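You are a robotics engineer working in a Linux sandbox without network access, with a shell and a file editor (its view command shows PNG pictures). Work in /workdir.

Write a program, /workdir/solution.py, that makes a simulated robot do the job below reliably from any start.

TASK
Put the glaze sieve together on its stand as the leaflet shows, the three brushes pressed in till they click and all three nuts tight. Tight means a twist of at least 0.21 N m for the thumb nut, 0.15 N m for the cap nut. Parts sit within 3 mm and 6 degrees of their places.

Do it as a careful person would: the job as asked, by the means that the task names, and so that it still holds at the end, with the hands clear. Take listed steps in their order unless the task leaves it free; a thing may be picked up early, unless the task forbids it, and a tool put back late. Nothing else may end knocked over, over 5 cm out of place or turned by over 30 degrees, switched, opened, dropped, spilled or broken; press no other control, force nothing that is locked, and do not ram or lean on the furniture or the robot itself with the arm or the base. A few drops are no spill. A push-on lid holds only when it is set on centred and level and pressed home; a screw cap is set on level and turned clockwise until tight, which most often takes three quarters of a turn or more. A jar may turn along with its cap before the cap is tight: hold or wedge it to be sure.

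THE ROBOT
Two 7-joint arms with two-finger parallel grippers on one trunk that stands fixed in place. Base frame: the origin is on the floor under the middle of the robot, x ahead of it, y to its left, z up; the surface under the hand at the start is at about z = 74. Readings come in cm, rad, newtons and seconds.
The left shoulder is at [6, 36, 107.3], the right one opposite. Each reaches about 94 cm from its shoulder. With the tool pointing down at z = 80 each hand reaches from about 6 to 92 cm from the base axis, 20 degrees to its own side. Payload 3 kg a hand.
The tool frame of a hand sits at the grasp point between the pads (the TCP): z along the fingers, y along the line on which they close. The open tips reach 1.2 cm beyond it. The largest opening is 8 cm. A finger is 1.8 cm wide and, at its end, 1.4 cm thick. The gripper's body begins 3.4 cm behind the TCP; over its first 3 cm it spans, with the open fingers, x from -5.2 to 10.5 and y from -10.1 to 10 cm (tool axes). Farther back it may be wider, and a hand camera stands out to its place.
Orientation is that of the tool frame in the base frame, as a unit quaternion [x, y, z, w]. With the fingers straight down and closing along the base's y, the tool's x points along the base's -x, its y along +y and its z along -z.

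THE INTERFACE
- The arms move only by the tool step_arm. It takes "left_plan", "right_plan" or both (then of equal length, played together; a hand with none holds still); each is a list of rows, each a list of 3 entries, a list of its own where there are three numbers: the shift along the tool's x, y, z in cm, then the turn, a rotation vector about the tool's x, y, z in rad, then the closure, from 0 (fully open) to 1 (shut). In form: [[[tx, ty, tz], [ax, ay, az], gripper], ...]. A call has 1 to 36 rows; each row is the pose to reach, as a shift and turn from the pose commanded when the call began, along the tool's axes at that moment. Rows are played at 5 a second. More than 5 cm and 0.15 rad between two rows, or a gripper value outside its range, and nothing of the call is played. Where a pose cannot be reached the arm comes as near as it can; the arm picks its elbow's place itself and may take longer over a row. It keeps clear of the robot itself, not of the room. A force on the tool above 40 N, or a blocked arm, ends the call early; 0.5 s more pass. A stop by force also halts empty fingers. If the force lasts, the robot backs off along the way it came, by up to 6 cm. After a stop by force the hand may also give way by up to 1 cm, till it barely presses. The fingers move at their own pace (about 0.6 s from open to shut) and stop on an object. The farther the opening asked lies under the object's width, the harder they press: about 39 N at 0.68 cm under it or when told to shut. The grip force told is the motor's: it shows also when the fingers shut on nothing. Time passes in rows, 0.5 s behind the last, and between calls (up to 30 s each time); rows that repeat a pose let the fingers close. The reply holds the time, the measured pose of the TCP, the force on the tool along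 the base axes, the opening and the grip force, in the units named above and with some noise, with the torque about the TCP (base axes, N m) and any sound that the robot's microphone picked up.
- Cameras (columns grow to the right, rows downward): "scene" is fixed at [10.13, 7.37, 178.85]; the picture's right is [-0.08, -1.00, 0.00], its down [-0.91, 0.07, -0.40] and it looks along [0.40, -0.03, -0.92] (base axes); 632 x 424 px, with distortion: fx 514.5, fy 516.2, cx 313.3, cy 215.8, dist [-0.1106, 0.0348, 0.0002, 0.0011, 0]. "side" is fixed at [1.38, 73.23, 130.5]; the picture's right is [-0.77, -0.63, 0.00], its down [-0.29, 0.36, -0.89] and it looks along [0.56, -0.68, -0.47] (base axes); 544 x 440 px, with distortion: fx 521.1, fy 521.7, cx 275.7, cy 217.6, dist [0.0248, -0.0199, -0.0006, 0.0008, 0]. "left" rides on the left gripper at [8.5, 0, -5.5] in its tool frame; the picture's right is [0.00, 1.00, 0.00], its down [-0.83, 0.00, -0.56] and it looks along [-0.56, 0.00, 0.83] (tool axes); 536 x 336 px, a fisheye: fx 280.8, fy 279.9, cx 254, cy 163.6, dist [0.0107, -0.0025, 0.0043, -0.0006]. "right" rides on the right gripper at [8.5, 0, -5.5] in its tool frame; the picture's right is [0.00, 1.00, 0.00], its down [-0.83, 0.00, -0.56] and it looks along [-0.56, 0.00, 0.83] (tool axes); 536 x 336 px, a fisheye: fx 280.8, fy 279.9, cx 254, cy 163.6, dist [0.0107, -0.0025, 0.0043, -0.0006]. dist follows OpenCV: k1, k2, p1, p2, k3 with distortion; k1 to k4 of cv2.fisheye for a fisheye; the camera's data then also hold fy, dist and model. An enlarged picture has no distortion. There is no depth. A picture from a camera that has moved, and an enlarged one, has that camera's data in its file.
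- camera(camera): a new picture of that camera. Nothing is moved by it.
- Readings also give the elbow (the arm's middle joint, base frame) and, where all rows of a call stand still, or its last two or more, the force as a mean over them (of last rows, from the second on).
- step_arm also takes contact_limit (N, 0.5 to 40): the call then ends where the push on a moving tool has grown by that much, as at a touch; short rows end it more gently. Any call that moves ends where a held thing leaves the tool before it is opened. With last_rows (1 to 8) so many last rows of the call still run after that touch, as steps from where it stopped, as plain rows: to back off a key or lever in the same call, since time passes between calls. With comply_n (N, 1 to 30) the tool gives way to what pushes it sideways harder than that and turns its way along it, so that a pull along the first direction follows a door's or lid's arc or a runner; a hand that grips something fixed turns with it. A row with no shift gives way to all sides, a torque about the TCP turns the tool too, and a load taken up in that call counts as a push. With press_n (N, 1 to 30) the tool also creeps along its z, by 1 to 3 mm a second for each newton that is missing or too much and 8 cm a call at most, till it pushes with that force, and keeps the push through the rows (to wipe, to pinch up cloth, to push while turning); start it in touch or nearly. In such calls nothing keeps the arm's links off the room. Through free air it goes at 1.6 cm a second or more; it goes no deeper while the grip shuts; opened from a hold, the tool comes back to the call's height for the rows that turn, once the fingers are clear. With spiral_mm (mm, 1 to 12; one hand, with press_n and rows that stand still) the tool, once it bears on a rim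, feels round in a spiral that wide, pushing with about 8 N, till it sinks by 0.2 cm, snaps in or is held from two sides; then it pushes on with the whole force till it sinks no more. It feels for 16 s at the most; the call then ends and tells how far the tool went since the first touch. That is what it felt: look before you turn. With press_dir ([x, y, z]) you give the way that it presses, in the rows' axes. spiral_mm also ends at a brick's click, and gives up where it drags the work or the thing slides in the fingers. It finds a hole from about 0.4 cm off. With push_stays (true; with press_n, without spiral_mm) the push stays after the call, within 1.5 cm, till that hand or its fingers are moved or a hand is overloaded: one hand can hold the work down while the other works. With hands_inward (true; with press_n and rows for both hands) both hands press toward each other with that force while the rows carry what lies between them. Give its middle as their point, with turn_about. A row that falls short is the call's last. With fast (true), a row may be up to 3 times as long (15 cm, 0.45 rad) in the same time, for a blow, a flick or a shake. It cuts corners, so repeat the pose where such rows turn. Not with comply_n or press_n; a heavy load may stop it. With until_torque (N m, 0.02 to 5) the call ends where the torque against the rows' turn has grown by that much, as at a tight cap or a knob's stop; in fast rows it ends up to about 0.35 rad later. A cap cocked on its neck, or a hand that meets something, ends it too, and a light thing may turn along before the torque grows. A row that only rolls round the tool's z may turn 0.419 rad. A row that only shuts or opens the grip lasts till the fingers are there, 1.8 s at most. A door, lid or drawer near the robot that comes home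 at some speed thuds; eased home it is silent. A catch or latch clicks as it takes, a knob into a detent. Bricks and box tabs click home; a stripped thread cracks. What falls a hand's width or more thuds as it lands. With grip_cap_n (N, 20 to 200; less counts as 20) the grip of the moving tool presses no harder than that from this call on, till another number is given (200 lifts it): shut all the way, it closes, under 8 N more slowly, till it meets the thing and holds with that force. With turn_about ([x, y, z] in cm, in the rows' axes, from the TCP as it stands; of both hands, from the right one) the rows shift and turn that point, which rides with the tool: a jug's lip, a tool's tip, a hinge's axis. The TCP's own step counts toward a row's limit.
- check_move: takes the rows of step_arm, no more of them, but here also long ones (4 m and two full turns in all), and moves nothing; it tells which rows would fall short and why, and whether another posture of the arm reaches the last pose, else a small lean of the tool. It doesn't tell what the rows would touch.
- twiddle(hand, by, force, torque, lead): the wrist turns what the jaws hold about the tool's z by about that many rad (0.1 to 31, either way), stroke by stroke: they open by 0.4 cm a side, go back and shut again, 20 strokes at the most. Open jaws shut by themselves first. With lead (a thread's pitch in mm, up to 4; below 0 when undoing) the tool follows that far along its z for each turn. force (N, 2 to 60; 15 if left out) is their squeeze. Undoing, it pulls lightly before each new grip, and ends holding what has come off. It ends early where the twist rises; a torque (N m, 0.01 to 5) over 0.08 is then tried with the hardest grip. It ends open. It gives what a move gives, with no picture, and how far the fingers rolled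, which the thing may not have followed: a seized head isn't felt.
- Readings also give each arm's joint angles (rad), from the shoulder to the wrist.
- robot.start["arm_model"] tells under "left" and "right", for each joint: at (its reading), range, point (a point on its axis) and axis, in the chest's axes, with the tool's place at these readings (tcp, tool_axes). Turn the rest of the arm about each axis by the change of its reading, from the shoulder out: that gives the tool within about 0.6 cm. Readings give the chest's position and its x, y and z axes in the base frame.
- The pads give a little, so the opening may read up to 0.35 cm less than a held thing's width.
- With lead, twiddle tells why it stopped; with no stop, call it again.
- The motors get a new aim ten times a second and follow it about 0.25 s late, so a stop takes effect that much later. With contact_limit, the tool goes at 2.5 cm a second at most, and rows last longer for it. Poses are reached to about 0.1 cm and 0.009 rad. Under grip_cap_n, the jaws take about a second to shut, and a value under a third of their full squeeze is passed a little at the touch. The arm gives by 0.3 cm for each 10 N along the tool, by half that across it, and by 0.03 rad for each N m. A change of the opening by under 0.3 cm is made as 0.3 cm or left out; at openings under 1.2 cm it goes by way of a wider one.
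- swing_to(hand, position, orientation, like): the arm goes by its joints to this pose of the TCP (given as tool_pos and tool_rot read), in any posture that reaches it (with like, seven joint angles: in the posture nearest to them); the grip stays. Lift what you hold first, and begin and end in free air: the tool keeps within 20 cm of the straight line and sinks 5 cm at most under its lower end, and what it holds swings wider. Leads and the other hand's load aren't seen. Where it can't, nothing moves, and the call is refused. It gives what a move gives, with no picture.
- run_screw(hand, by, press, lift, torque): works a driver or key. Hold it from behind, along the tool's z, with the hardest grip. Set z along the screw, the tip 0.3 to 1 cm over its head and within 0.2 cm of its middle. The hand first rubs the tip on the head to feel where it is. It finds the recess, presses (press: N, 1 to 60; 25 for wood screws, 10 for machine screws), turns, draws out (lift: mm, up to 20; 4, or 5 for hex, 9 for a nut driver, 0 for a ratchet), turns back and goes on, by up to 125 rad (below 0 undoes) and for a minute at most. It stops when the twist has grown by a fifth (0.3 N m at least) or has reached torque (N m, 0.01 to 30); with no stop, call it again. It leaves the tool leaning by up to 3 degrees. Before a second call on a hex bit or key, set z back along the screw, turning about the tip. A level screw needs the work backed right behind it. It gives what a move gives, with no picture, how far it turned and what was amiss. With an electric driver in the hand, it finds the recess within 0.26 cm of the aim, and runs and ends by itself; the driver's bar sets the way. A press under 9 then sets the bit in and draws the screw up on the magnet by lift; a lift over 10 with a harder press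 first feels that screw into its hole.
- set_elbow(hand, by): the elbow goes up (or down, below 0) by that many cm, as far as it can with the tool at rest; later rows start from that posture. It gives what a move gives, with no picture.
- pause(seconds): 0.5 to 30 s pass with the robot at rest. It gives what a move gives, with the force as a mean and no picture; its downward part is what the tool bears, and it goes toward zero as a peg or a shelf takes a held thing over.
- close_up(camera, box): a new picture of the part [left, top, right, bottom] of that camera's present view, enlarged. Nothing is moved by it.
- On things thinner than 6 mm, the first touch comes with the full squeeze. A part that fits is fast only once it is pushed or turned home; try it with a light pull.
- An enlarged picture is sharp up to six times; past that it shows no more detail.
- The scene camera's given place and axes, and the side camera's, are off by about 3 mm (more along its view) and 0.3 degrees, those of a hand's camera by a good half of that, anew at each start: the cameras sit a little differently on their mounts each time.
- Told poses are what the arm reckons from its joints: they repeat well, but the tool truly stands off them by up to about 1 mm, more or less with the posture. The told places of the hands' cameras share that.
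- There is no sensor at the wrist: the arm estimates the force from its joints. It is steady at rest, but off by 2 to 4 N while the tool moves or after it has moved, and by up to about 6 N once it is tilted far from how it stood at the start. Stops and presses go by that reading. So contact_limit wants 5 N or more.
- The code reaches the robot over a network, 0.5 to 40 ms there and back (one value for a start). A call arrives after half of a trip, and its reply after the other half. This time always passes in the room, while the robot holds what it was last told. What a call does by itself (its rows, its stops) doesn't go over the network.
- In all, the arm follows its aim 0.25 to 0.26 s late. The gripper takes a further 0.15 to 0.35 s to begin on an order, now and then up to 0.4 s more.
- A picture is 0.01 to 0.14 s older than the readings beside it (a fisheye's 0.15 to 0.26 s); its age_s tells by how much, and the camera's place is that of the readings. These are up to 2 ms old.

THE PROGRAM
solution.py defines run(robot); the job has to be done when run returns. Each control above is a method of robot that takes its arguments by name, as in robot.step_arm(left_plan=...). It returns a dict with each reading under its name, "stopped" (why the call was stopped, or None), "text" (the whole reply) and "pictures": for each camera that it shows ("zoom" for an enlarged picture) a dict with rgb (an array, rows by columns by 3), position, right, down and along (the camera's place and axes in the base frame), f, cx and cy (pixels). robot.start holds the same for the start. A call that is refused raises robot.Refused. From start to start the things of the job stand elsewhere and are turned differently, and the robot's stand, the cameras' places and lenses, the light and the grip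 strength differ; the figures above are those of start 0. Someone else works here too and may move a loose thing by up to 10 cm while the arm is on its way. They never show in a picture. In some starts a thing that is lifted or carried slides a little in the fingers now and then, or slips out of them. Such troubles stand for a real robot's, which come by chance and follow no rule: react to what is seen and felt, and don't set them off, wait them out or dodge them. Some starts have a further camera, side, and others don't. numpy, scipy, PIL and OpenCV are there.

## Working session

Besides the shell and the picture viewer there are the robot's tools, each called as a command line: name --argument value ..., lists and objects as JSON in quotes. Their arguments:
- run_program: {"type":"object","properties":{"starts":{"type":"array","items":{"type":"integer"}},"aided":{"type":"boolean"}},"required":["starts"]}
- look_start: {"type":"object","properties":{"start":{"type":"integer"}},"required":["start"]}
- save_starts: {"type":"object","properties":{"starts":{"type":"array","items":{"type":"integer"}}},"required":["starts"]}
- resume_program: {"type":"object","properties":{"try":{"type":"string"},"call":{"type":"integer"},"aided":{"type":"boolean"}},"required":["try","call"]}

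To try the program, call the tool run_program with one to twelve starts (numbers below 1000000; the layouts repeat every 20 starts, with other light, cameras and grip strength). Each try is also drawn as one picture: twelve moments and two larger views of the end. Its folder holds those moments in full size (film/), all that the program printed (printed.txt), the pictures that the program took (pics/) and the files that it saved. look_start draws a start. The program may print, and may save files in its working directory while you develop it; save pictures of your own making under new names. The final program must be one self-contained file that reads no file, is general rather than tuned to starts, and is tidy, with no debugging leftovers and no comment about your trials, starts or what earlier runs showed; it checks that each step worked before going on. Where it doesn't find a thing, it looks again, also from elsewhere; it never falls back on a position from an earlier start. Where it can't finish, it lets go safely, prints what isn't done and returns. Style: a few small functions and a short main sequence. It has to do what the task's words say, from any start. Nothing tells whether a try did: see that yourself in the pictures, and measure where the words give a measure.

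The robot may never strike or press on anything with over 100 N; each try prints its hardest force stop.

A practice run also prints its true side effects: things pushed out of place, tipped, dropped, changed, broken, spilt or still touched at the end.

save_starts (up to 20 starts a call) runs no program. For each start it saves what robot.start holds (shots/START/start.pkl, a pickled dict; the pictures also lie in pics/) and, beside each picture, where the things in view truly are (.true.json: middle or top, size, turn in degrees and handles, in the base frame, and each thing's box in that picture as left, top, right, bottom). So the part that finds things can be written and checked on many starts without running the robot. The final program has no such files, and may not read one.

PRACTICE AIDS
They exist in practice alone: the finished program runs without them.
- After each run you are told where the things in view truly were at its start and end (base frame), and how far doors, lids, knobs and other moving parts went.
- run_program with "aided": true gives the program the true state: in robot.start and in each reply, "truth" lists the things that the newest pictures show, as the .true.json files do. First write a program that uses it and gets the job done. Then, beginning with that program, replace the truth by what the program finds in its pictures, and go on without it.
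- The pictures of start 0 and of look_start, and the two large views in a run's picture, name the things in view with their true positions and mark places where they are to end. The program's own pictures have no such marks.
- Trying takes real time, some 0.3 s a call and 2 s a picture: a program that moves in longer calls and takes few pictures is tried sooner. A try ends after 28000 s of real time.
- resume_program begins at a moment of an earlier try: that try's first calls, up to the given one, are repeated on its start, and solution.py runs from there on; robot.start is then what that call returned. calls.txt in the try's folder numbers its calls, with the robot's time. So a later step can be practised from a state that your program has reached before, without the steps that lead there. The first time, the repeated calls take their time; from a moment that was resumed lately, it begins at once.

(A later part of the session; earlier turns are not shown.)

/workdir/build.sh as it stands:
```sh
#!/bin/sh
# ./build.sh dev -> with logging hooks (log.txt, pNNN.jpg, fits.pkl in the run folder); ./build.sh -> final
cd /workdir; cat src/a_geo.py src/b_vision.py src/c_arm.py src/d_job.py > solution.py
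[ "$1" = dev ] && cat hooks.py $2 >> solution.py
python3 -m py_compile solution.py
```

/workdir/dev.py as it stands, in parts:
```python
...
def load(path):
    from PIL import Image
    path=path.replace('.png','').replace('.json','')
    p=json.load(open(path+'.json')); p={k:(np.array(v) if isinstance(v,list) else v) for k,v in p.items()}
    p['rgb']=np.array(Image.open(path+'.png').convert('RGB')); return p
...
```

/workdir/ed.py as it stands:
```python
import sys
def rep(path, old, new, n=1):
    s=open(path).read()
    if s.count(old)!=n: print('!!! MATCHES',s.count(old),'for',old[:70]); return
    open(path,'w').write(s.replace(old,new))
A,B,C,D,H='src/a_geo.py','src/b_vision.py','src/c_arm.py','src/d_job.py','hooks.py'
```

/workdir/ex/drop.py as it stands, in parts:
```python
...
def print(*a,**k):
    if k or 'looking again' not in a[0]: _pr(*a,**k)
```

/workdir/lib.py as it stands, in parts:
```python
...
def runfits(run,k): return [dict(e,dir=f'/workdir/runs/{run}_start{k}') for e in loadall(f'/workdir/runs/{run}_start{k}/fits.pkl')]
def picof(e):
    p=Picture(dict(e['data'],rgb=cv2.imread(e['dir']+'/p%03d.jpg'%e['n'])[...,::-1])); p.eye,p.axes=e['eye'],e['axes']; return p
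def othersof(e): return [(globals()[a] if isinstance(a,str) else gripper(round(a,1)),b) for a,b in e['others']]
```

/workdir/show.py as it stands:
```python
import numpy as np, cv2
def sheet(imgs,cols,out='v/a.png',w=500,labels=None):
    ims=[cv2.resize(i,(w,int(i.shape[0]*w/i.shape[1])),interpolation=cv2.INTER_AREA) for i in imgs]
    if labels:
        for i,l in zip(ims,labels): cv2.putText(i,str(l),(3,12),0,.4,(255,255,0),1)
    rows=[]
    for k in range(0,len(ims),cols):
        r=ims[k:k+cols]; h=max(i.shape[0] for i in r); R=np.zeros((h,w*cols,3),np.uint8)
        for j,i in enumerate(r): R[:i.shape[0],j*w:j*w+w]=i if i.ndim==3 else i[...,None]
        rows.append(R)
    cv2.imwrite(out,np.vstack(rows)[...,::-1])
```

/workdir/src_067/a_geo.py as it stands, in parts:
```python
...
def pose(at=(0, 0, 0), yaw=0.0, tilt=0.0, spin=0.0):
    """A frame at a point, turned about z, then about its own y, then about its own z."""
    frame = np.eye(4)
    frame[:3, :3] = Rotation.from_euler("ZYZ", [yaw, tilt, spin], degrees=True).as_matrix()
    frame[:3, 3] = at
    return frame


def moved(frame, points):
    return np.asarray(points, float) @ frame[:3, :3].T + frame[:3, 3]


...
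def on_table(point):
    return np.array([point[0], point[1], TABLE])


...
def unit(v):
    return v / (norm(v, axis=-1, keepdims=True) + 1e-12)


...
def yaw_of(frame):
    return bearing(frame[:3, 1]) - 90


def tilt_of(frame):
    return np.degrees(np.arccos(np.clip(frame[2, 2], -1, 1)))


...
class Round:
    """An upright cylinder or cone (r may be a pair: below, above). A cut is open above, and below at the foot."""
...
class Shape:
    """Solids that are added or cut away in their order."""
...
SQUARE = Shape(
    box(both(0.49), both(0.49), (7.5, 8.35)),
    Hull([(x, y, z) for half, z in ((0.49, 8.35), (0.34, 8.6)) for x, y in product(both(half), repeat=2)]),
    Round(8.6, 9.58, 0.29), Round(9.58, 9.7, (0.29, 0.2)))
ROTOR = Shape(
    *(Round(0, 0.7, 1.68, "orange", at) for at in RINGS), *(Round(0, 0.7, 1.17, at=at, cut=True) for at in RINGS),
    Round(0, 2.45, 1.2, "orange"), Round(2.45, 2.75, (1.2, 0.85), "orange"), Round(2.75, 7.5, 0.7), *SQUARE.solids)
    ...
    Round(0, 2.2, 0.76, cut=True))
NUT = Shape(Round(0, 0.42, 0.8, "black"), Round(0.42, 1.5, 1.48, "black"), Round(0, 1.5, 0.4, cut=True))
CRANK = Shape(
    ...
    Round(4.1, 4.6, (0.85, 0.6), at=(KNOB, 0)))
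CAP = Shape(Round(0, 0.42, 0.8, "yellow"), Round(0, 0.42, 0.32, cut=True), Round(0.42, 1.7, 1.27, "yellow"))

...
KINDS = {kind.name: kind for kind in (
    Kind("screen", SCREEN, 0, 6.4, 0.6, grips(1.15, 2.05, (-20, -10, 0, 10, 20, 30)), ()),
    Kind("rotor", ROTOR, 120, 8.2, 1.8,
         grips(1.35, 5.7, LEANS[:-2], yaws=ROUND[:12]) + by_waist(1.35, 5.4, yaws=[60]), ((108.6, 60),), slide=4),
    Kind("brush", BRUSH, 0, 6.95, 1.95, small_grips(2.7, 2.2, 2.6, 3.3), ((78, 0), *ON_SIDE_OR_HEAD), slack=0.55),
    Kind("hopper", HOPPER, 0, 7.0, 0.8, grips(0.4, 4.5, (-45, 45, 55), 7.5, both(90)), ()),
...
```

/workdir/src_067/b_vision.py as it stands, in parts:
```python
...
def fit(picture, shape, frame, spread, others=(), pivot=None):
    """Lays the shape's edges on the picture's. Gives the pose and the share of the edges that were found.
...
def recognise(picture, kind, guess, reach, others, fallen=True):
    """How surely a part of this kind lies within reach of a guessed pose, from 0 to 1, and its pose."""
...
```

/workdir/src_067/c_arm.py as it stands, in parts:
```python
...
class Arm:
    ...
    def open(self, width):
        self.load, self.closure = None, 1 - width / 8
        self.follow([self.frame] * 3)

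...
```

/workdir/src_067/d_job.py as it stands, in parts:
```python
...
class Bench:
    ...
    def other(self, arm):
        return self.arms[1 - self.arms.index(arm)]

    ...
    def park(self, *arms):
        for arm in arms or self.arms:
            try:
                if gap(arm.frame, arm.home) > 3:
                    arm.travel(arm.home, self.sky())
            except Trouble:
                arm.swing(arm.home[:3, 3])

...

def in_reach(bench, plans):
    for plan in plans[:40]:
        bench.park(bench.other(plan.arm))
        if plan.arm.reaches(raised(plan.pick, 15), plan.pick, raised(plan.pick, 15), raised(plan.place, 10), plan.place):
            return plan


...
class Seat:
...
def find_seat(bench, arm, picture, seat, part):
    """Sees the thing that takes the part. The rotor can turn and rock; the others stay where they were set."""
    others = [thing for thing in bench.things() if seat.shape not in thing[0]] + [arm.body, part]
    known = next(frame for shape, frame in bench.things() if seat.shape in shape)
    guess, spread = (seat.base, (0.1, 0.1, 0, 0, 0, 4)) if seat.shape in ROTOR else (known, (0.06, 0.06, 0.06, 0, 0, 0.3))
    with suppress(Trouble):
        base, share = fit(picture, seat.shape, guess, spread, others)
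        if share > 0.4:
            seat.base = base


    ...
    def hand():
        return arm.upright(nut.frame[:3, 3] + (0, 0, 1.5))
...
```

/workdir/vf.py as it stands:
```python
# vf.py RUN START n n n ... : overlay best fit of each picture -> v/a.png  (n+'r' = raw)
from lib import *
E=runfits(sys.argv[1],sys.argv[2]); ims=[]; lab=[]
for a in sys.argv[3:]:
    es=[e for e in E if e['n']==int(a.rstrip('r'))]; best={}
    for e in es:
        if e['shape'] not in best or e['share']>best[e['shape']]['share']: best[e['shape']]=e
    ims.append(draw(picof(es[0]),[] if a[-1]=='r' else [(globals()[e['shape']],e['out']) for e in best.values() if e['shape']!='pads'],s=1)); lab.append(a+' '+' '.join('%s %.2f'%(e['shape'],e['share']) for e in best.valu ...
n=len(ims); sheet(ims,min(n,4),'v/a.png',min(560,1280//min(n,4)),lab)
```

resume_program --try "067_start1507" --call 306

```text
start 1507: the program ran to its end; ended at 498 s after 18 calls; force stops 0; side effects: sv brush0 is still touched; picture: runs/068_start1507/film.png
truly, at the start (base frame, cm): mesh screen middle [38.6, 37.7, 75.8], turned 13.0 degrees; brush rotor middle [43.6, -11.4, 78.9], turned -125.0 degrees; sieve hopper middle [56.8, 35.4, 77.0], turned -95.0 degrees; sieve bridge middle [53.6, -14.3, 74.6], turned -96.0 degrees; brass bush middle [39.2, -25.9, 75.1], turned -158.0 degrees; sieve crank middle [68.8, -19.2, 76.3], turned -177.0 degrees; sieve brush middle [30.6, -25.4, 75.7], turned 155.0 degrees; sieve brush middle [42.1, 2.2, 75.7], turned 151.0 degrees; sieve brush middle [69.0, -11.9, 75.7], turned -54.0 degrees; thumb nut middle [61.5, -2.0, 74.7], turned 43.0 degrees; thumb nut middle [60.5, 5.2, 74.7], turned 128.0 degrees; cap nut middle [65.1, 22.6, 74.9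], turned -103.0 degrees; catch bowl middle [50.7, 12.3, 76.3], turned -1.0 degrees; leaflet middle [78.1, 14.9, 87.3], turned -90.0 degrees
truly, at the end (base frame, cm): mesh screen middle [50.7, 12.4, 82.2], turned -7.0 degrees; brush rotor middle [51.2, 11.5, 87.1], turned -153.0 degrees; sieve hopper middle [56.8, 35.4, 77.0], turned -95.0 degrees; sieve bridge middle [53.6, -14.3, 74.6], turned -96.0 degrees; brass bush middle [39.2, -25.9, 75.1], turned -158.0 degrees; sieve crank middle [68.8, -19.2, 76.3], turned -177.0 degrees; sieve brush middle [52.2, 9.5, 82.5], turned -28.0 degrees; sieve brush middle [52.5, 15.2, 82.8], turned -30.0 degrees; sieve brush middle [47.4, 12.5, 82.8], turned -55.0 degrees; thumb nut middle [61.5, -2.0, 74.7], turned 43.0 degrees; thumb nut middle [40.3, 19.8, 74.7], turned -62.0 degrees; cap nut middle [34.7, 6.1, 74.9], turned 157.0 degrees; catch bowl middle [50.7, 12.3, 76.3], turned -1.0 degrees; leaflet middle [78.1, 14.9, 87.3], turned -90.0 degrees
[51.95  9.82 86.17] 0.0
0 [51.97, 9.81, 86.08] [0.3, 0.0, -0.6] [0.03, -0.08, 0.03] None []
1 [51.99, 9.82, 85.98] [0.0, -0.6, -0.3] [0.12, -0.1, -0.06] None []
2 [51.96, 9.8, 85.89] [-0.2, -0.7, -0.5] [0.07, -0.11, 0.02] None []
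3 [51.95, 9.8, 85.76] [0.1, -0.9, -0.1] [0.16, -0.09, 0.0] None []
4 [51.96, 9.8, 85.68] [-0.2, -1.2, 0.1] [0.19, -0.18, 0.03] None []
5 [51.96, 9.8, 85.63] [0.3, -1.1, 1.4] [0.13, -0.19, -0.02] None []
6 [51.98, 9.78, 85.6] [0.2, -1.7, 2.4] [0.18, -0.24, -0.01] None []
7 [52.0, 9.77, 85.58] [-0.3, -1.0, 4.8] [0.18, -0.21, -0.01] None []
8 [52.01, 9.77, 85.57] [-1.2, -0.6, 7.3] [0.21, -0.19, -0.02] None []
9 [51.99, 9.76, 85.56] [-0.4, -0.5, 9.0] [0.22, -0.21, 0.02] None []
10 [51.99, 9.76, 85.56] [-0.4, -0.5, 9.1] [0.21, -0.2, 0.01] None []
11 [52.02, 9.77, 85.51] [-0.8, -0.1, 11.8] [0.24, -0.14, 0.01] None []
12 [52.02, 9.77, 85.5] [-1.4, 0.7, 13.8] [0.22, -0.14, 0.03] None []
13 [52.04, 9.74, 85.47] [-1.6, -0.1, 15.2] [0.32, -0.11, -0.06] None ['heard: snap']
14 [52.04, 9.75, 85.47] [-2.5, -0.9, 17.9] [0.3, -0.09, -0.06] None []
15 [52.05, 9.75, 85.47] [-3.1, -0.5, 20.1] [0.31, -0.05, -0.06] None []
```

```bash
cd /workdir && cat > t_cap.py <<'E'
import glob,re,numpy as np,sys
np.set_printoptions(precision=2,suppress=True,linewidth=200)
rows=[]
for f in sorted(glob.glob('runs/0[56]*_start*/log.txt')):
    if f[5:8] not in('059','060','062','064','065','067'): continue
    L=open(f).read().split('=== MOUNT ')
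    for s in L:
        if not s.startswith(sys.argv[1]): continue
        for part in s.split('pick_up ok')[1:]:
            goals=[np.array(m.split(),float) for m in re.findall(r'aim goal \[([^\]]*)\]',part)]
            low=[np.array(m.split(','),float) for m in re.findall(r"step_arm \d+ \w+ \{'(?:contact_limit': 10|press_n': 9)\} \[([^\]]*)\]",part)]
            if len(goals)<2 or not low: continue
            g=goals[1]; d=(low[-1]-g[:3]); a=np.radians(g[3]); 
            rows.append((round(g[5]/5)*5,len(goals)//2,'set_in ok' in part,d[0]*np.cos(a)+d[1]*np.sin(a),-d[0]*np.sin(a)+d[1]*np.cos(a),f[5:-8]))
from collections import defaultdict
B=defaultdict(list)
for r in rows: B[r[0]].append(r)
for k in sorted(B): print(k,len(B[k]),'first try',sum(r[1]==1 for r in B[k]),'|',' '.join('%s:%d%s(%.2f,%.2f)'%(r[5][9:],r[1],'' if r[2] else 'F',r[3],r[4]) for r in B[k] if r[1]>1))
E
python t_cap.py "cap nut"; echo; python t_cap.py crank; echo; python t_cap.py "left thumb"; python t_cap.py "right thumb"; echo; python t_cap.py bush; echo;  python t_cap.py brush
```

```text
-35 10 first try 2 | 1008:3(-0.06,-0.16) 1108:2(0.21,0.05) 1128:2(0.13,-0.11) 1307:2(0.29,-0.13) 1308:2(0.28,-0.06) 1328:2(-0.04,-0.03) 1508:3F(-0.01,-0.21) 1508:2(0.49,0.14)
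-25 5 first try 4 | 1105:2(0.22,0.06)
-20 13 first try 8 | 1018:2(0.26,-0.15) 1043:2(0.32,0.15) 1201:2(0.31,-0.10) 1218:2(0.11,-0.03) 1311:2(0.04,0.02)
-10 20 first try 17 | 1212:2(0.40,-0.01) 1315:2(0.10,0.00) 1417:3(0.02,0.05)
0 14 first try 12 | 1207:2(0.20,-0.12) 1403:2(-0.15,0.09)
5 1 first try 1 | 
10 8 first try 7 | 1034:2(-0.34,0.00)

-20 4 first try 4 | 
-15 1 first try 0 | 1504:2(0.25,0.07)
-10 2 first try 2 | 
-5 4 first try 4 | 
0 41 first try 38 | 1119:2(0.10,-0.00) 1214:2(0.14,-0.03) 1311:2(-0.26,0.05)
5 1 first try 1 | 
10 17 first try 16 | 1328:2(-0.02,-0.05)

-35 4 first try 4 | 
-30 2 first try 2 | 
-20 4 first try 4 | 
-10 12 first try 10 | 1104:2(-0.00,-0.01) 1311:2(0.12,0.00)
0 41 first try 39 | 1316:2(0.08,0.02) 1402:2(0.24,-0.01)
10 7 first try 6 | 1107:2(0.15,-0.03)
20 1 first try 1 | 
-30 4 first try 4 | 
-25 2 first try 2 | 
-20 14 first try 14 | 
-10 12 first try 11 | 1043:2(-0.05,0.02)
-5 1 first try 1 | 
0 34 first try 30 | 1012:2(-0.04,-0.00) 1105:2(0.00,-0.03) 1307:2(-0.04,0.00) 1319:2(0.11,0.02)
10 2 first try 2 | 
20 1 first try 1 | 

-20 9 first try 9 | 
-10 17 first try 17 | 
0 45 first try 45 | 

-35 6 first try 6 | 
5 9 first try 4 | 1017:2(-0.25,-0.29) 1100:3(0.04,-0.17) 1214:3F(0.25,-0.07) 1304:2(-0.05,0.13) 1507:2(0.01,-0.13)
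10 173 first try 172 | 1509:2(0.04,0.29)
15 9 first try 9 | 
20 19 first try 19 | 
```

```bash
cd /workdir && cat > t_cap2.py <<'E'
from lib import *
import os
from multiprocessing import Pool
def job(d):
    run,k=d[5:8],d.split('start')[1]
    A=runfits(run,k); out=[]
    st=[e for e in A if e['who']=='measure_stand']
    if not st: return out
    st=st[-1]['out']
    caps=[e for e in A if e['shape']=='CAP' and e['who']=='find_load']
    if len(caps)<2: return out
    c=caps[1]; s=[e for e in A if e['n']==c['n'] and e['shape']=='SQUARE']
    if not s: return out
    s=s[0]; p=picof(s); o=othersof(s); top=moved(st,(0,0,17.5)); u=unit((top-p.eye)*(1,1,0)); v=np.cross((0,0,1),u)
    el=np.degrees(np.arcsin(unit(p.eye-top)[2]))
    g=pose(moved(st,(0,0,8.2)),yaw_of(s['frame']))
    F,sh=fit(p,SQUARE,g,(.1,.1,.1,0,0,4),o)
    F2,sh2=fit(p,SQUARE,g,(.1,.1,0,0,0,4),o)
    dd=lambda F:(F-g)[:3,3]
    cd=(c['out']-c['frame'])[:3,3]+(caps[0]['out']-caps[0]['frame'])[:3,3]
    return [(el,dd(s['out'])@u,dd(s['out'])@v,s['share'],dd(F)@u,dd(F)@v,dd(F)[2],sh,dd(F2)@u,sh2,cd@u,cd[2],int(k))]
D=[d for d in sorted(glob.glob('runs/06[02457]_start*')+glob.glob('runs/059*')) if os.path.exists(d+'/fits.pkl')]
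with Pool(os.cpu_count()) as P: R=np.array(sorted(sum(P.map(job,D),[])))
print('el  old(u v sh)  free(u v z sh) fixed(u sh) cap(u z)')
print(R[:10])
for a in np.array_split(R,7): print(a.mean(0)[:-1],a.std(0)[[1,4,6,10]])
E
OMP_NUM_THREADS=1 python t_cap2.py
```

```text
el  old(u v sh)  free(u v z sh) fixed(u sh) cap(u z)
[[  12.87    0.16    0.12    0.79   -0.02    0.12    0.03    0.79    0.15    0.8     0.18   -0.03 1009.  ]
 [  13.67   -0.36    0.12    0.87   -0.08    0.12   -0.14    0.8     0.19    0.71    0.32   -0.1  1508.  ]
 [  13.76   -0.27    0.09    0.79   -0.04    0.09   -0.11    0.79   -0.18    0.8     0.22   -0.07 1308.  ]
 [  13.81   -0.2    -0.      0.74    0.02    0.04   -0.09    0.72   -0.14    0.71    0.17   -0.02 1108.  ]
 [  13.94    0.1     0.08    0.74    0.01    0.07    0.01    0.67   -0.02    0.71    0.22   -0.05 1128.  ]
 [  14.21   -0.06   -0.05    0.81    0.01   -0.05   -0.02    0.78   -0.04    0.78    0.19   -0.04 1307.  ]
 [  14.24   -0.01   -0.02    0.8     0.01   -0.02   -0.      0.8     0.01    0.8     0.18   -0.01 1328.  ]
 [  14.65    0.24   -0.01    0.67   -0.05   -0.06   -0.05    0.81   -0.27    0.83    0.34   -0.06 1528.  ]
 [  20.32    0.21   -0.18    0.73   -0.02   -0.18    0.08    0.77    0.19    0.72    0.05   -0.02 1202.  ]
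 [  21.13   -0.28   -0.12    0.76   -0.04   -0.12   -0.06    0.7    -0.24    0.72    0.13   -0.11 1105.  ]]
[15.26 -0.05  0.    0.77 -0.02  0.   -0.03  0.76 -0.03  0.76  0.2  -0.05] [0.21 0.03 0.06 0.08]
[25.11 -0.13 -0.01  0.76 -0.08 -0.01 -0.03  0.74 -0.13  0.76  0.1  -0.05] [0.1  0.03 0.04 0.08]
[29.78 -0.13  0.04  0.73 -0.06  0.03 -0.    0.69 -0.06  0.69  0.14 -0.08] [0.16 0.06 0.06 0.05]
[34.59 -0.06 -0.03  0.71 -0.07 -0.03  0.01  0.71 -0.05  0.7   0.11 -0.07] [0.08 0.06 0.03 0.07]
[38.22 -0.06 -0.03  0.72 -0.07 -0.03  0.03  0.7  -0.05  0.71  0.11 -0.09] [0.11 0.07 0.06 0.11]
[42.78 -0.07 -0.02  0.68 -0.04 -0.02  0.01  0.68 -0.05  0.69  0.07 -0.06] [0.12 0.07 0.04 0.08]
[50.44 -0.06 -0.05  0.69 -0.06 -0.04  0.01  0.7  -0.05  0.69  0.01 -0.03] [0.15 0.08 0.05 0.06]
```

```bash
cd /workdir && python - <<'E'
import json,glob
f=sorted(glob.glob('shots/0/pics/*scene*.true.json'))[0]
T=json.load(open(f)); T=T if isinstance(T,list) else T.get('things',T)
for t in T:
    if 'nut' in t['name'] or 'rotor' in t['name']: print(t)
E
cat > t_cap3.py <<'E'
from lib import *
import os
from multiprocessing import Pool
V=[(r,h,z) for r,h,z in product((1.23,1.25,1.27),(1.65,1.7,1.75,1.8),(.42,))]+[(1.25,1.7,.35),(1.25,1.7,.5),(1.25,1.8,.5)]
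def job(d):
    run,k=d[5:8],d.split('start')[1]
    A=runfits(run,k); out=[]
    caps=[e for e in A if e['shape']=='CAP' and e['who']=='find_load']
    if len(caps)<2: return out
    c=caps[0]; p=picof(c); o=othersof(c); top=c['frame'][:3,3]; u=unit((top-p.eye)*(1,1,0))
    el=np.degrees(np.arcsin(unit(p.eye-top)[2])); hand=o[-1][1]
    for r,h,z in V:
        S=Shape(Round(0, z, 0.8, "yellow"), Round(0, z, 0.32, cut=True), Round(z, h, r, "yellow"))
        F,sh=fit(p,S,c['frame'],(0.12, 0.06, 0.25, 1, 3, 1.5),o,pose(hand[:3,3],yaw_of(hand)))
        cd=(F-c['frame'])[:3,3]; out.append((el,cd@u,cd[2],sh))
    return [out]
D=[d for d in sorted(glob.glob('runs/06[02457]_start*')+glob.glob('runs/059*')) if os.path.exists(d+'/fits.pkl')]
with Pool(os.cpu_count()) as P: R=np.array(sorted(sum(P.map(job,D),[])))
for i,v in enumerate(V): print(v,*[np.round(a[:,i,1:].mean(0),3).tolist() for a in (R[:8],R[8:30],R[30:50],R[50:])])
E
OMP_NUM_THREADS=1 python t_cap3.py; OMP_NUM_THREADS=1 python vf.py 067 1508 101r 101
```

```text
{'name': 'brush rotor', 'centre': [45.6, -13.3, 78.9], 'size': [9.1, 8.1, 9.7], 'yaw': -34.0, 'tilt': 0, 'foot_top_z': [74.0, 83.7], 'box': [378, 237, 421, 277]}
{'name': 'thumb nut', 'centre': [59.9, 21.5, 74.7], 'size': [3.0, 3.0, 1.5], 'yaw': -22.0, 'tilt': 0, 'foot_top_z': [74.0, 75.5], 'box': [226, 196, 241, 210]}
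{'name': 'thumb nut', 'centre': [38.2, 9.0, 74.7], 'size': [3.0, 3.0, 1.5], 'yaw': -146.0, 'tilt': 0, 'foot_top_z': [74.0, 75.5], 'box': [288, 286, 303, 302]}
{'name': 'cap nut', 'centre': [36.2, 2.5, 74.9], 'size': [2.6, 2.6, 1.8], 'yaw': -9.0, 'tilt': 0, 'foot_top_z': [74.0, 75.8], 'box': [321, 294, 334, 308]}
(1.23, 1.65, 0.42) [-0.054, -0.008, 0.876] [-0.077, 0.026, 0.801] [-0.108, 0.076, 0.78] [-0.154, 0.155, 0.768]
(1.23, 1.7, 0.42) [0.167, -0.044, 0.833] [0.08, -0.041, 0.783] [0.018, -0.021, 0.757] [-0.061, 0.052, 0.755]
(1.23, 1.75, 0.42) [-0.138, -0.016, 0.76] [0.178, -0.09, 0.737] [0.056, -0.064, 0.722] [0.007, -0.035, 0.733]
(1.23, 1.8, 0.42) [0.001, -0.031, 0.746] [0.044, -0.083, 0.682] [0.029, -0.076, 0.686] [0.054, -0.108, 0.703]
(1.25, 1.65, 0.42) [-0.019, -0.012, 0.877] [-0.064, 0.022, 0.809] [-0.065, 0.051, 0.788] [-0.102, 0.106, 0.778]
(1.25, 1.7, 0.42) [0.18, -0.046, 0.839] [0.073, -0.037, 0.797] [0.04, -0.035, 0.783] [-0.028, 0.015, 0.768]
(1.25, 1.75, 0.42) [-0.079, -0.024, 0.75] [0.183, -0.089, 0.745] [0.11, -0.086, 0.744] [0.067, -0.089, 0.742]
(1.25, 1.8, 0.42) [0.011, -0.02, 0.751] [0.035, -0.072, 0.679] [0.105, -0.077, 0.706] [0.09, -0.141, 0.705]
(1.27, 1.65, 0.42) [-0.001, -0.015, 0.872] [-0.042, 0.015, 0.809] [0.005, 0.013, 0.785] [-0.025, 0.041, 0.781]
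(1.27, 1.7, 0.42) [0.186, -0.047, 0.841] [0.091, -0.043, 0.803] [0.088, -0.062, 0.794] [0.031, -0.038, 0.775]
(1.27, 1.75, 0.42) [-0.111, -0.016, 0.751] [0.19, -0.098, 0.75] [0.167, -0.123, 0.761] [0.096, -0.124, 0.746]
(1.27, 1.8, 0.42) [0.026, -0.021, 0.753] [0.064, -0.089, 0.683] [0.188, -0.121, 0.72] [0.115, -0.177, 0.7]
(1.25, 1.7, 0.35) [0.033, -0.031, 0.756] [0.098, -0.05, 0.713] [0.083, -0.053, 0.767] [0.067, -0.043, 0.742]
(1.25, 1.7, 0.5) [0.057, -0.041, 0.805] [0.104, -0.056, 0.734] [0.016, -0.04, 0.712] [-0.121, 0.066, 0.76]
(1.25, 1.8, 0.5) [0.257, -0.114, 0.734] [0.135, -0.128, 0.7] [0.02, -0.121, 0.708] [0.004, -0.102, 0.75]
```

View /workdir/v/a.png

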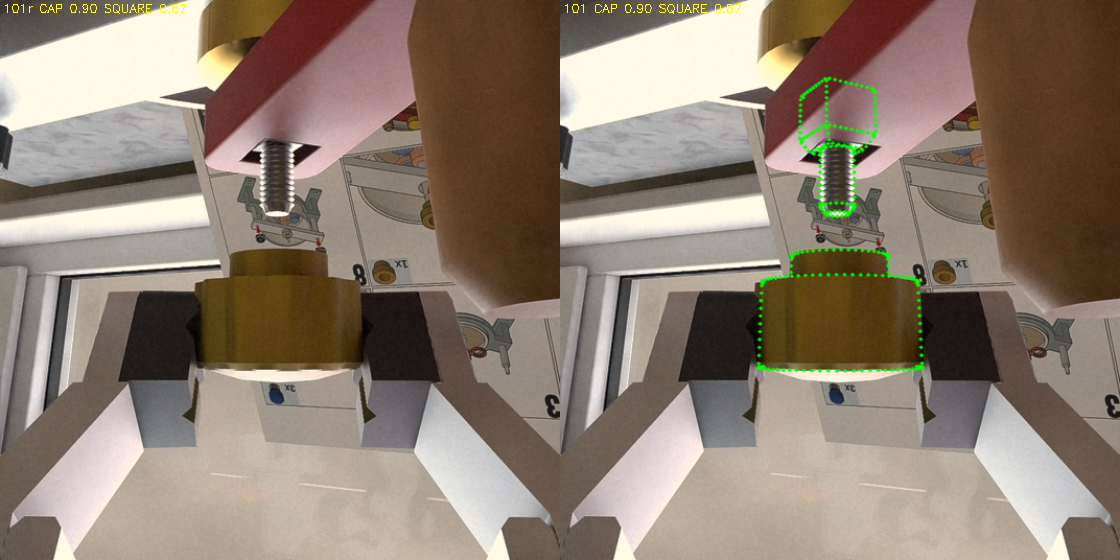

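```bash
cd /workdir && cat > t_cap3.py <<'E'
from lib import *
import os
from multiprocessing import Pool
def cap(r,h,d=None,z=.42,r0=.8): return Shape(Round(0, z, r0, "yellow"), Round(0, z, 0.32, cut=True), Round(z, h, r, "yellow"),*([Round(h,1.8,d,"yellow")] if d else []))
def nut(r,h,z=.42,r0=.8): return Shape(Round(0, z, r0, "black"), Round(z, h, r, "black"), Round(0, h, 0.4, cut=True))
N=sys.argv[1]
V={'CAP':[(1.27,1.7),(1.27,1.65),(1.27,1.65,(1.27,.6)),(1.27,1.65,(1.27,.75)),(1.27,1.65,(1.27,.9)),(1.27,1.65,(1.27,1.0)),(1.27,1.65,(1.27,1.1)),(1.27,1.65,None,.4),(1.29,1.65,None,.4),(1.27,1.62,None,.4)],
   'NUT':[(1.48,1.5),(1.48,1.5,.4),(1.48,1.45),(1.46,1.5),(1.5,1.5),(1.48,1.5,.5),(1.48,1.5,.35)]}[N]
def job(d):
    run,k=d[5:8],d.split('start')[1]
    A=runfits(run,k); out=[]
    caps=[e for e in A if e['shape']==N and e['who']=='find_load']
    fn=[e for e in A if e['shape']==N and e['who']=='find_nut']
    if len(caps)<2 or not fn: return out
    c=caps[0]; p=picof(c); o=othersof(c); top=c['frame'][:3,3]; u=unit((top-p.eye)*(1,1,0))
    lk=max((e for e in A if e['shape']==N and e['n']==c['n']-1),key=lambda e:e['share'])
    sc=max((e for e in A if e['shape']==N and e['n']<45),key=lambda e:e['share'])
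    el=np.degrees(np.arcsin(unit(p.eye-top)[2])); hand=o[-1][1]
    for v in V:
        S=(cap if N=='CAP' else nut)(*v)
        F,sh=fit(p,S,c['frame'],(0.12, 0.06, 0.25, 1, 3, 1.5),o,pose(hand[:3,3],yaw_of(hand)))
        cd=(F-c['frame'])[:3,3]; out.append((el,cd@u,cd[2],sh,*[fit(picof(e),S,e['out'],(.15,.15,z,0,0,0),othersof(e))[1] for e,z in((lk,0),(sc,0),(fn[-1],.2))]))
    return [out]
D=[d for d in sorted(glob.glob('runs/06[02457]_start*')+glob.glob('runs/059*')) if os.path.exists(d+'/fits.pkl')]
with Pool(os.cpu_count()) as P: R=np.array(sorted(sum(P.map(job,D),[])))
for i,v in enumerate(V): print(v,*[np.round(a[:,i,1:4].mean(0),2).tolist() for a in (R[:8],R[8:30],R[30:50],R[50:])],'sd %.3f'%R[:,i,1].std(),R[:,i,4:].mean(0),R[:,i,4:].min(0))
E
export OMP_NUM_THREADS=1; python t_cap3.py CAP; python t_cap3.py NUT
```

```text
(1.27, 1.7) [0.19, -0.05, 0.84] [0.09, -0.04, 0.8] [0.09, -0.06, 0.79] [0.03, -0.04, 0.78] sd 0.070 [0.69 0.69 0.73] [0.61 0.57 0.63]
(1.27, 1.65) [-0.0, -0.02, 0.87] [-0.04, 0.01, 0.81] [0.0, 0.01, 0.79] [-0.03, 0.04, 0.78] sd 0.066 [0.69 0.68 0.71] [0.6  0.56 0.62]
(1.27, 1.65, (1.27, 0.6)) [-0.03, -0.0, 0.85] [-0.06, 0.02, 0.78] [-0.0, 0.02, 0.69] [-0.04, 0.05, 0.67] sd 0.060 [0.58 0.55 0.6 ] [0.51 0.45 0.52]
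(1.27, 1.65, (1.27, 0.75)) [-0.01, -0.02, 0.85] [-0.04, 0.0, 0.78] [-0.02, 0.03, 0.67] [-0.03, 0.04, 0.64] sd 0.057 [0.56 0.53 0.58] [0.5  0.42 0.5 ]
(1.27, 1.65, (1.27, 0.9)) [-0.01, -0.04, 0.81] [-0.02, -0.02, 0.76] [-0.04, 0.03, 0.7] [-0.03, 0.05, 0.64] sd 0.052 [0.54 0.51 0.57] [0.48 0.43 0.48]
(1.27, 1.65, (1.27, 1.0)) [0.0, -0.04, 0.79] [-0.01, -0.03, 0.74] [-0.02, 0.01, 0.71] [-0.04, 0.06, 0.66] sd 0.055 [0.56 0.51 0.58] [0.48 0.42 0.47]
(1.27, 1.65, (1.27, 1.1)) [0.01, -0.03, 0.79] [0.01, -0.04, 0.72] [-0.01, -0.03, 0.7] [-0.05, 0.04, 0.7] sd 0.058 [0.6  0.51 0.61] [0.53 0.4  0.56]
(1.27, 1.65, None, 0.4) [0.02, -0.03, 0.83] [-0.02, 0.01, 0.8] [-0.01, 0.02, 0.8] [-0.02, 0.04, 0.78] sd 0.055 [0.7  0.69 0.72] [0.6  0.57 0.64]
(1.29, 1.65, None, 0.4) [0.01, -0.03, 0.83] [0.01, 0.0, 0.78] [0.03, -0.0, 0.77] [0.06, -0.02, 0.77] sd 0.069 [0.71 0.73 0.72] [0.62 0.59 0.68]
(1.27, 1.62, None, 0.4) [-0.1, -0.02, 0.83] [-0.08, 0.04, 0.78] [-0.01, 0.04, 0.79] [-0.04, 0.08, 0.78] sd 0.082 [0.68 0.68 0.72] [0.57 0.56 0.62]
(1.48, 1.5) [0.14, -0.04, 0.83] [0.1, -0.09, 0.8] [0.09, -0.08, 0.79] [0.07, -0.07, 0.78] sd 0.052 [0.67 0.75 0.71] [0.61 0.7  0.63]
(1.48, 1.5, 0.4) [0.15, -0.04, 0.78] [0.11, -0.09, 0.79] [0.12, -0.09, 0.78] [0.1, -0.08, 0.77] sd 0.049 [0.67 0.75 0.72] [0.61 0.71 0.62]
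(1.48, 1.45) [-0.02, 0.01, 0.85] [0.02, -0.01, 0.79] [0.03, 0.01, 0.79] [0.03, 0.01, 0.77] sd 0.051 [0.68 0.75 0.69] [0.62 0.7  0.61]
(1.46, 1.5) [0.11, -0.03, 0.82] [0.05, -0.06, 0.8] [0.05, -0.04, 0.8] [0.04, -0.03, 0.78] sd 0.056 [0.7  0.74 0.73] [0.61 0.61 0.62]
(1.5, 1.5) [0.16, -0.04, 0.84] [0.12, -0.1, 0.79] [0.13, -0.1, 0.77] [0.12, -0.11, 0.76] sd 0.045 [0.66 0.72 0.7 ] [0.6  0.63 0.62]
(1.48, 1.5, 0.5) [0.06, -0.04, 0.78] [0.0, -0.05, 0.77] [0.0, -0.03, 0.77] [0.01, -0.03, 0.76] sd 0.055 [0.67 0.74 0.68] [0.61 0.7  0.6 ]
(1.48, 1.5, 0.35) [0.08, -0.05, 0.75] [0.13, -0.1, 0.74] [0.15, -0.11, 0.75] [0.15, -0.12, 0.75] sd 0.060 [0.66 0.75 0.72] [0.6  0.69 0.63]
```

```bash
cd /workdir && export OMP_NUM_THREADS=1; cat bench3.py | head -40; (python bench3.py 0 > /tmp/b0_old.txt & python bench3.py 1 > /tmp/b1_old.txt; wait); cat > e1.py <<'E'
from ed import *
rep(A,'''NUT = Shape(Round(0, 0.42, 0.8, "black"), Round(0.42, 1.5, 1.48, "black"), Round(0, 1.5, 0.4, cut=True))''','''NUT = Shape(Round(0, 0.42, 0.8, "black"), Round(0.42, 1.46, 1.47, "black"), Round(0, 1.46, 0.4, cut=True))''',1)
rep(A,'''Round(0.42, 1.7, 1.27, "yellow"))''','''Round(0.42, 1.65, 1.28, "yellow"))''',1)
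E
PYTHONPATH=. python e1.py; (python bench3.py 0 > /tmp/b0.txt & python bench3.py 1 > /tmp/b1.txt; wait); wc -l /tmp/b0.txt /tmp/b1.txt; for i in 0 1; do diff /tmp/b${i}_old.txt /tmp/b$i.txt | grep -i "nut" | cut -c1-150 | head -40; done
```

```text
from bench1 import *
for f in ('a_geo','b_vision','c_arm','d_job'): exec(open(f'/workdir/src/{f}.py').read())
def mkarm(side):
    a=Arm.__new__(Arm); a.side=side; a.sign=1 if side=='left' else -1; a.shoulder=np.array([6,36*a.sign,107.3]); a.home=pose((35,55*a.sign,110),0,180); a.load=None
    a.readings={side+'_tool_pos':a.home[:3,3],side+'_tool_rot':[0,1,0,0],side+'_width':4}; a.reaches=lambda *g:all(norm(a.wrist_joint(f)[0]-a.shoulder)<69 for f in g); return a
def synth(k):
    from scipy.spatial import cKDTree
    r=np.random.default_rng(k); b=mkbench(k%20); old=b.stand
    b.stand=pose(r.uniform(50.5,68.5)*heading(r.uniform(-14,14))+(0,0,74),r.uniform(-13,13)); b.leaflet=b.stand@pose((r.uniform(20.5,24),r.uniform(-10,10),0),r.uniform(-6,6))
    xy=lambda s,f:moved(f,s.surface())[:,:2]; trees=[(cKDTree(xy(STAND,b.stand)),.4),(cKDTree(xy(LEAFLET,b.leaflet)),2.3)]
    for p in b.loose:
        for n in range(2000):
            m=moved(inv(old),p.middle)+np.r_[r.uniform(-1,1,2)*(3+n/10),0]; yaw=yaw_of(p.frame)-yaw_of(old)+r.uniform(-8,8) if p.kind.name=='bridge' else r.uniform(0,360)
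            f=b.stand@pose(m*(1,1,0))@p.kind.lying(yaw); P=xy(p.kind.shape,f)
            if m[0]>-20 and -41<m[1]<38 and min(norm((moved(b.stand,m)-a.shoulder)[:2]) for a in b.arms)<84 and all(t.query(P[::2])[0].min()>g for t,g in trees): break
        p.frame=f; trees.append((cKDTree(P),2.3))
    b.spots=[on_table((p.middle+q.middle)/2) for p,q in combinations(b.loose,2)]; return b
def mkbench(k):
    if k>=20: return synth(k)
    T,S=layout(k); b=Bench.__new__(Bench); b.arms=[mkarm('left'),mkarm('right')]; b.stand=S; b.mounted=[]; b.tried=[]; b.loose=[Part(KINDS[KN[t['name']]],tpose(t)) for t in T]
    try: b.leaflet=pickle.load(open(f'data/leaf{k}.pkl','rb'))
    except FileNotFoundError:
        sc,_=scene_set(k+20); b.leaflet=scan(Picture(sc),LEAFLET,[pose(yaw=y) for y in range(-32,32,2)],S[:3,3]+(22,0,0),18)[0][1]; pickle.dump(b.leaflet,open(f'data/leaf{k}.pkl','wb'))
    b.spots=[on_table((p.middle+q.middle)/2) for p,q in combinations(b.loose,2)]; return b
LOG=[]
def vis(b,plan):
    part,eye=plan.part,moved(plan.pick,HAND_CAMERA); least=max(part.top+1.5-moved(plan.pick,gripper(plan.grip.opening).surface())[:,2].min(),TABLE+9-eye[2]); h=viewing_height(b,plan)
    def share(h):
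        p=Picture.__new__(Picture); p.eye=eye+(0,0,h); s=part.kind.shape
        return p.unhidden(moved(part.frame,s.surface(s.radius/2)),b.things(part)+[(gripper(plan.grip.opening),raised(plan.pick,h))],35).mean()
    return '[+%d %.2f>%.2f]'%(h-least+.1,share(least),share(h)) if h>least or share(h)<.7 else ''
def pick_up(b,plan):
    LOG.append('%s%d'%(plan.arm.side[0],round(plan.arm.coordinates(plan.pick)[5]))+('(%d)'%plan.cost)*int(plan.cost>7)+vis(b,plan)); b.loose.remove(plan.part); b.plan=plan; return True
def stand_down(b,arm,place):
    p=b.plan.part; p.frame=place@inv(b.plan.pick)@p.frame; b.loose.append(p); LOG.append('>'+p.kind.name[:2]+'>')
def slide(b,p): p.part.frame=p.place@inv(p.grip.hand); LOG.append('slide%s,%s(%d)>'%((p.place-p.pick)[:2,3].round(),p.arm.side[0],p.cost))
if __name__=='__main__':
  for k in (range(int(sys.argv[1]),20,2) if len(sys.argv)==2 else map(int,sys.argv[2:])):
    b=mkbench(k); out=[]
    for name,at,yaw in [('screen',(0,0),0),('rotor',(0,0),60)]+[('brush',3.3*heading(a)[:2],0) for a in (60,180,300)]+[('hopper',(0,0),0),('bridge',(0,0),90),('bush',(0,0),0),('thumb nut',(0,9.7),0),('thumb nut',(0,-9.7),0),('crank',(0,0),(-30,90,210)[k%3]),('cap nut',(0,0),0)]:
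Still running in the background as job /tmp/bash_jobs.1000/6efb1c7ec544 (pid 19452).
```

```bash
cd /workdir && cut -c1-200 /tmp/b0.txt | head -4; grep -ci "fail\|no hand" /tmp/b0.txt /tmp/b1.txt; cat > e1.py <<'E'
from ed import *
rep(D,'''def in_reach(bench, plans):
    for plan in plans[:40]:
        bench.park(bench.other(plan.arm))
''','''def in_reach(bench, plans):
    """The first plan that its arm can follow: from where it is, or failing that from its home."""
    for afresh, plan in (*product([False], plans[:10]), *product([True], plans[:40])):
        bench.park(*bench.arms if afresh else [bench.other(plan.arm)])
''',1)
rep(D,'''    guess, spread = (seat.base, (0.1, 0.1, 0, 0, 0, 4)) if seat.shape in ROTOR else (known, (0.06, 0.06, 0.06, 0, 0, 0.3))
''','''    spread = {ROTOR: (0.1, 0.1, 0, 0, 0, 4), SQUARE: (0.1, 0.1, 0.06, 0, 0, 4)}.get(seat.shape, (0.06,) * 3 + (0, 0, 0.3))
''',1)
rep(D,'''        base, share = fit(picture, seat.shape, guess, spread, others)''','''        base, share = fit(picture, seat.shape, seat.base if seat.shape in ROTOR else known, spread, others)''',1)
E
PYTHONPATH=. python e1.py; cat > t_top.py <<'E'
from lib import *
import os
from multiprocessing import Pool
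OLD={'NUT':Shape(Round(0, 0.42, 0.8, "black"), Round(0.42, 1.5, 1.48, "black"), Round(0, 1.5, 0.4, cut=True)),'CAP':Shape(Round(0, 0.42, 0.8, "yellow"), Round(0, 0.42, 0.32, cut=True), Round(0.42, 1.7, 1.27, "yellow"))}
def job(d):
    run,k=d[5:8],d.split('start')[1]; out=[]
    txt=open(d+'/log.txt').read()
    try: A=runfits(run,k)
    except Exception: return out
    for n,name,sure,t in re.findall(r'recognise p(\d+) (thumb nut|cap nut) r2 ([\d.]+) .* t([\d.]+)',txt):
        if float(sure)<.55 or float(t)<45 and run not in('064','065','067'): continue
        K=KINDS[name]; N='NUT' if name[0]=='t' else 'CAP'
        es=[e for e in A if e['n']==int(n) and e['shape']==N and abs(tilt_of(e['out'])-float(t))<5]
        if not es: continue
        e=max(es,key=lambda e:e['share']); p=picof(e); o=othersof(e)
        g=pose(on_table(moved(e['out'],K.shape.middle)))
        r=[recognise(p,kk,g,2,o) for kk in (replace(K,shape=OLD[N]),K)]
        out.append((run,k,n,name,float(t),*[(round(s,2),round(tilt_of(F))) for s,F in r]))
    return out
D=[d for d in sorted(glob.glob('runs/0[456]*_start*')) if os.path.exists(d+'/fits.pkl')]
with Pool(os.cpu_count()) as P: R=sum(P.map(job,D),[])
for r in R:
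    if r[4]>45 or r[5][1]!=r[6][1] or r[6][0]<.6: print(*r[:5],*[(float(a),b) for a,b in r[5:]])
for name in('thumb nut','cap nut'): print(name,len(R),np.mean([(r[5][0],r[6][0]) for r in R if r[3]==name],0))
E
OMP_NUM_THREADS=1 timeout 560 python t_top.py
```

```text
0 sc:l-10 ro:r0 br:l10 br:r10 br:r10 ho:l55 br:r-24 bu:r0 th:l-20 th:l-27 cr:r0>cr>l10 ca:l-10
2 R0>TH>sc:l0 ro:r0 br:r10 br:r-35 br:r10 ho:l55 br:r-24 bu:r-20 th:l0 th:r0 cr:r0 ca:l-20
4 L-45(9)>HO>R10(13)>TH>sc:l-20 ro:r0 br:r10 br:r10 br:r10(7) ho:r55 br:slide[-2. -0.],r(15)>r-24(7) bu:r0 th:r0 th:r-20 cr:r0>cr>r0 ca:r0
6 L0[+2 0.67>0.95]>BR>L0>CA>sc:l0 ro:r-10 br:l10 br:r10(7) br:l10 ho:l55 br:r-24 bu:r-10 th:l0 th:r0 cr:r0>cr>l0 ca:l-10
/tmp/b0.txt:0
/tmp/b1.txt:0
041 511 100 thumb nut 180.0 (0.6, 180) (0.57, 180)
041 511 102 thumb nut 180.0 (0.59, 180) (0.56, 180)
041 511 104 thumb nut 180.0 (0.6, 180) (0.58, 180)
041 511 106 thumb nut 180.0 (0.61, 180) (0.57, 180)
041 511 108 thumb nut 180.0 (0.6, 180) (0.56, 180)
041 511 122 thumb nut 180.0 (0.59, 180) (0.56, 180)
041 511 124 thumb nut 180.0 (0.6, 180) (0.55, 180)
041 511 126 thumb nut 180.0 (0.6, 180) (0.57, 180)
041 511 128 thumb nut 180.0 (0.59, 180) (0.55, 180)
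041 511 130 thumb nut 180.0 (0.6, 180) (0.56, 180)
041 511 144 thumb nut 180.0 (0.59, 180) (0.57, 180)
041 511 146 thumb nut 180.0 (0.61, 180) (0.58, 180)
041 511 148 thumb nut 180.0 (0.59, 180) (0.56, 180)
041 511 150 thumb nut 180.0 (0.59, 180) (0.57, 180)
041 511 152 thumb nut 180.0 (0.61, 180) (0.57, 180)
041 511 210 thumb nut 180.0 (0.59, 180) (0.56, 180)
041 511 212 thumb nut 180.0 (0.59, 180) (0.56, 180)
041 511 214 thumb nut 180.0 (0.58, 180) (0.54, 180)
041 511 217 thumb nut 180.0 (0.59, 180) (0.56, 180)
041 511 219 thumb nut 180.0 (0.58, 180) (0.55, 180)
041 511 233 thumb nut 180.0 (0.59, 180) (0.54, 180)
041 511 235 thumb nut 180.0 (0.59, 180) (0.56, 180)
041 511 238 thumb nut 180.0 (0.59, 180) (0.57, 180)
041 511 240 thumb nut 180.0 (0.6, 180) (0.56, 180)
041 511 242 thumb nut 180.0 (0.6, 180) (0.56, 180)
041 511 301 thumb nut 180.0 (0.6, 180) (0.57, 180)
041 511 303 thumb nut 180.0 (0.59, 180) (0.56, 180)
041 511 305 thumb nut 180.0 (0.59, 180) (0.56, 180)
041 511 307 thumb nut 180.0 (0.59, 180) (0.55, 180)
041 511 310 thumb nut 180.0 (0.58, 180) (0.62, 0)
041 514 102 thumb nut 180.0 (0.58, 180) (0.58, 180)
041 514 104 thumb nut 180.0 (0.58, 180) (0.58, 180)
041 514 106 thumb nut 180.0 (0.58, 180) (0.57, 180)
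041 514 109 thumb nut 180.0 (0.58, 180) (0.58, 180)
041 514 112 thumb nut 180.0 (0.58, 180) (0.58, 180)
041 514 127 thumb nut 180.0 (0.59, 180) (0.58, 180)
041 514 129 thumb nut 180.0 (0.58, 180) (0.58, 180)
041 514 131 thumb nut 180.0 (0.58, 180) (0.57, 180)
041 514 134 thumb nut 180.0 (0.57, 180) (0.56, 180)
041 514 137 thumb nut 180.0 (0.58, 180) (0.58, 180)
041 514 152 thumb nut 180.0 (0.58, 180) (0.57, 180)
041 514 155 thumb nut 180.0 (0.58, 180) (0.58, 180)
041 514 158 thumb nut 180.0 (0.59, 180) (0.58, 180)
041 514 160 thumb nut 180.0 (0.58, 180) (0.58, 180)
041 514 162 thumb nut 180.0 (0.58, 180) (0.58, 180)
041 514 220 thumb nut 180.0 (0.58, 180) (0.57, 180)
041 514 223 thumb nut 180.0 (0.58, 180) (0.58, 180)
041 514 226 thumb nut 180.0 (0.58, 180) (0.57, 180)
041 514 229 thumb nut 180.0 (0.59, 180) (0.58, 180)
041 514 232 thumb nut 180.0 (0.58, 180) (0.58, 180)
041 514 247 thumb nut 180.0 (0.59, 180) (0.57, 180)
041 514 250 thumb nut 180.0 (0.59, 180) (0.59, 180)
041 514 252 thumb nut 180.0 (0.58, 180) (0.58, 180)
041 514 255 thumb nut 180.0 (0.59, 180) (0.58, 180)
041 514 257 thumb nut 180.0 (0.59, 180) (0.58, 180)
041 514 313 thumb nut 180.0 (0.58, 180) (0.57, 180)
041 514 316 thumb nut 180.0 (0.59, 180) (0.58, 180)
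041 514 318 thumb nut 180.0 (0.57, 180) (0.57, 180)
041 514 321 thumb nut 180.0 (0.58, 180) (0.57, 180)
041 514 324 thumb nut 180.0 (0.58, 180) (0.57, 180)
thumb nut 206 [0.66 0.65]
cap nut 206 [0.75 0.75]
```

```bash
cd /workdir && export OMP_NUM_THREADS=1; sed -i "s/'NUT':\[.*\]}\[N\]/'NUT':[(1.48,1.5),(1.47,1.5,.45),(1.46,1.5,.44),(1.47,1.49,.44),(1.47,1.5,.44)]}[N]/" t_cap3.py; python t_cap3.py NUT; cat > e1.py <<'E'
from ed import *
rep(A,'''NUT = Shape(Round(0, 0.42, 0.8, "black"), Round(0.42, 1.46, 1.47, "black"), Round(0, 1.46, 0.4, cut=True))''','''NUT = Shape(Round(0, 0.45, 0.8, "black"), Round(0.45, 1.5, 1.47, "black"), Round(0, 1.5, 0.4, cut=True))''',1)
E
PYTHONPATH=. python e1.py; timeout 450 python t_top.py | awk 'NR%6==0 || /, 0\)/ || /206/'
```

```text
(1.48, 1.5) [0.14, -0.04, 0.83] [0.1, -0.09, 0.8] [0.09, -0.08, 0.79] [0.07, -0.07, 0.78] sd 0.052 [0.67 0.75 0.71] [0.61 0.7  0.63]
(1.47, 1.5, 0.45) [0.09, -0.03, 0.85] [0.04, -0.06, 0.8] [0.04, -0.04, 0.8] [0.03, -0.03, 0.78] sd 0.051 [0.68 0.75 0.71] [0.62 0.67 0.61]
(1.46, 1.5, 0.44) [0.09, -0.03, 0.84] [0.03, -0.05, 0.8] [0.02, -0.03, 0.8] [0.01, -0.02, 0.79] sd 0.055 [0.7  0.74 0.72] [0.61 0.61 0.63]
(1.47, 1.49, 0.44) [0.07, -0.02, 0.86] [0.04, -0.05, 0.8] [0.03, -0.03, 0.8] [0.03, -0.02, 0.78] sd 0.049 [0.68 0.75 0.71] [0.62 0.67 0.61]
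(1.47, 1.5, 0.44) [0.1, -0.03, 0.85] [0.05, -0.06, 0.8] [0.04, -0.04, 0.8] [0.03, -0.04, 0.78] sd 0.053 [0.68 0.75 0.71] [0.61 0.67 0.61]
041 511 122 thumb nut 180.0 (0.59, 180) (0.58, 180)
041 511 146 thumb nut 180.0 (0.61, 180) (0.6, 180)
041 511 214 thumb nut 180.0 (0.58, 180) (0.57, 180)
041 511 240 thumb nut 180.0 (0.6, 180) (0.59, 180)
041 511 310 thumb nut 180.0 (0.58, 180) (0.57, 180)
041 514 127 thumb nut 180.0 (0.59, 180) (0.58, 180)
041 514 155 thumb nut 180.0 (0.58, 180) (0.58, 180)
041 514 226 thumb nut 180.0 (0.58, 180) (0.59, 180)
041 514 255 thumb nut 180.0 (0.59, 180) (0.58, 180)
041 514 324 thumb nut 180.0 (0.58, 180) (0.58, 180)
thumb nut 206 [0.66 0.66]
cap nut 206 [0.75 0.75]
```

```bash
cd /workdir && ./build.sh dev && cp -r src src_069 && echo ok
```

```text
ok
```

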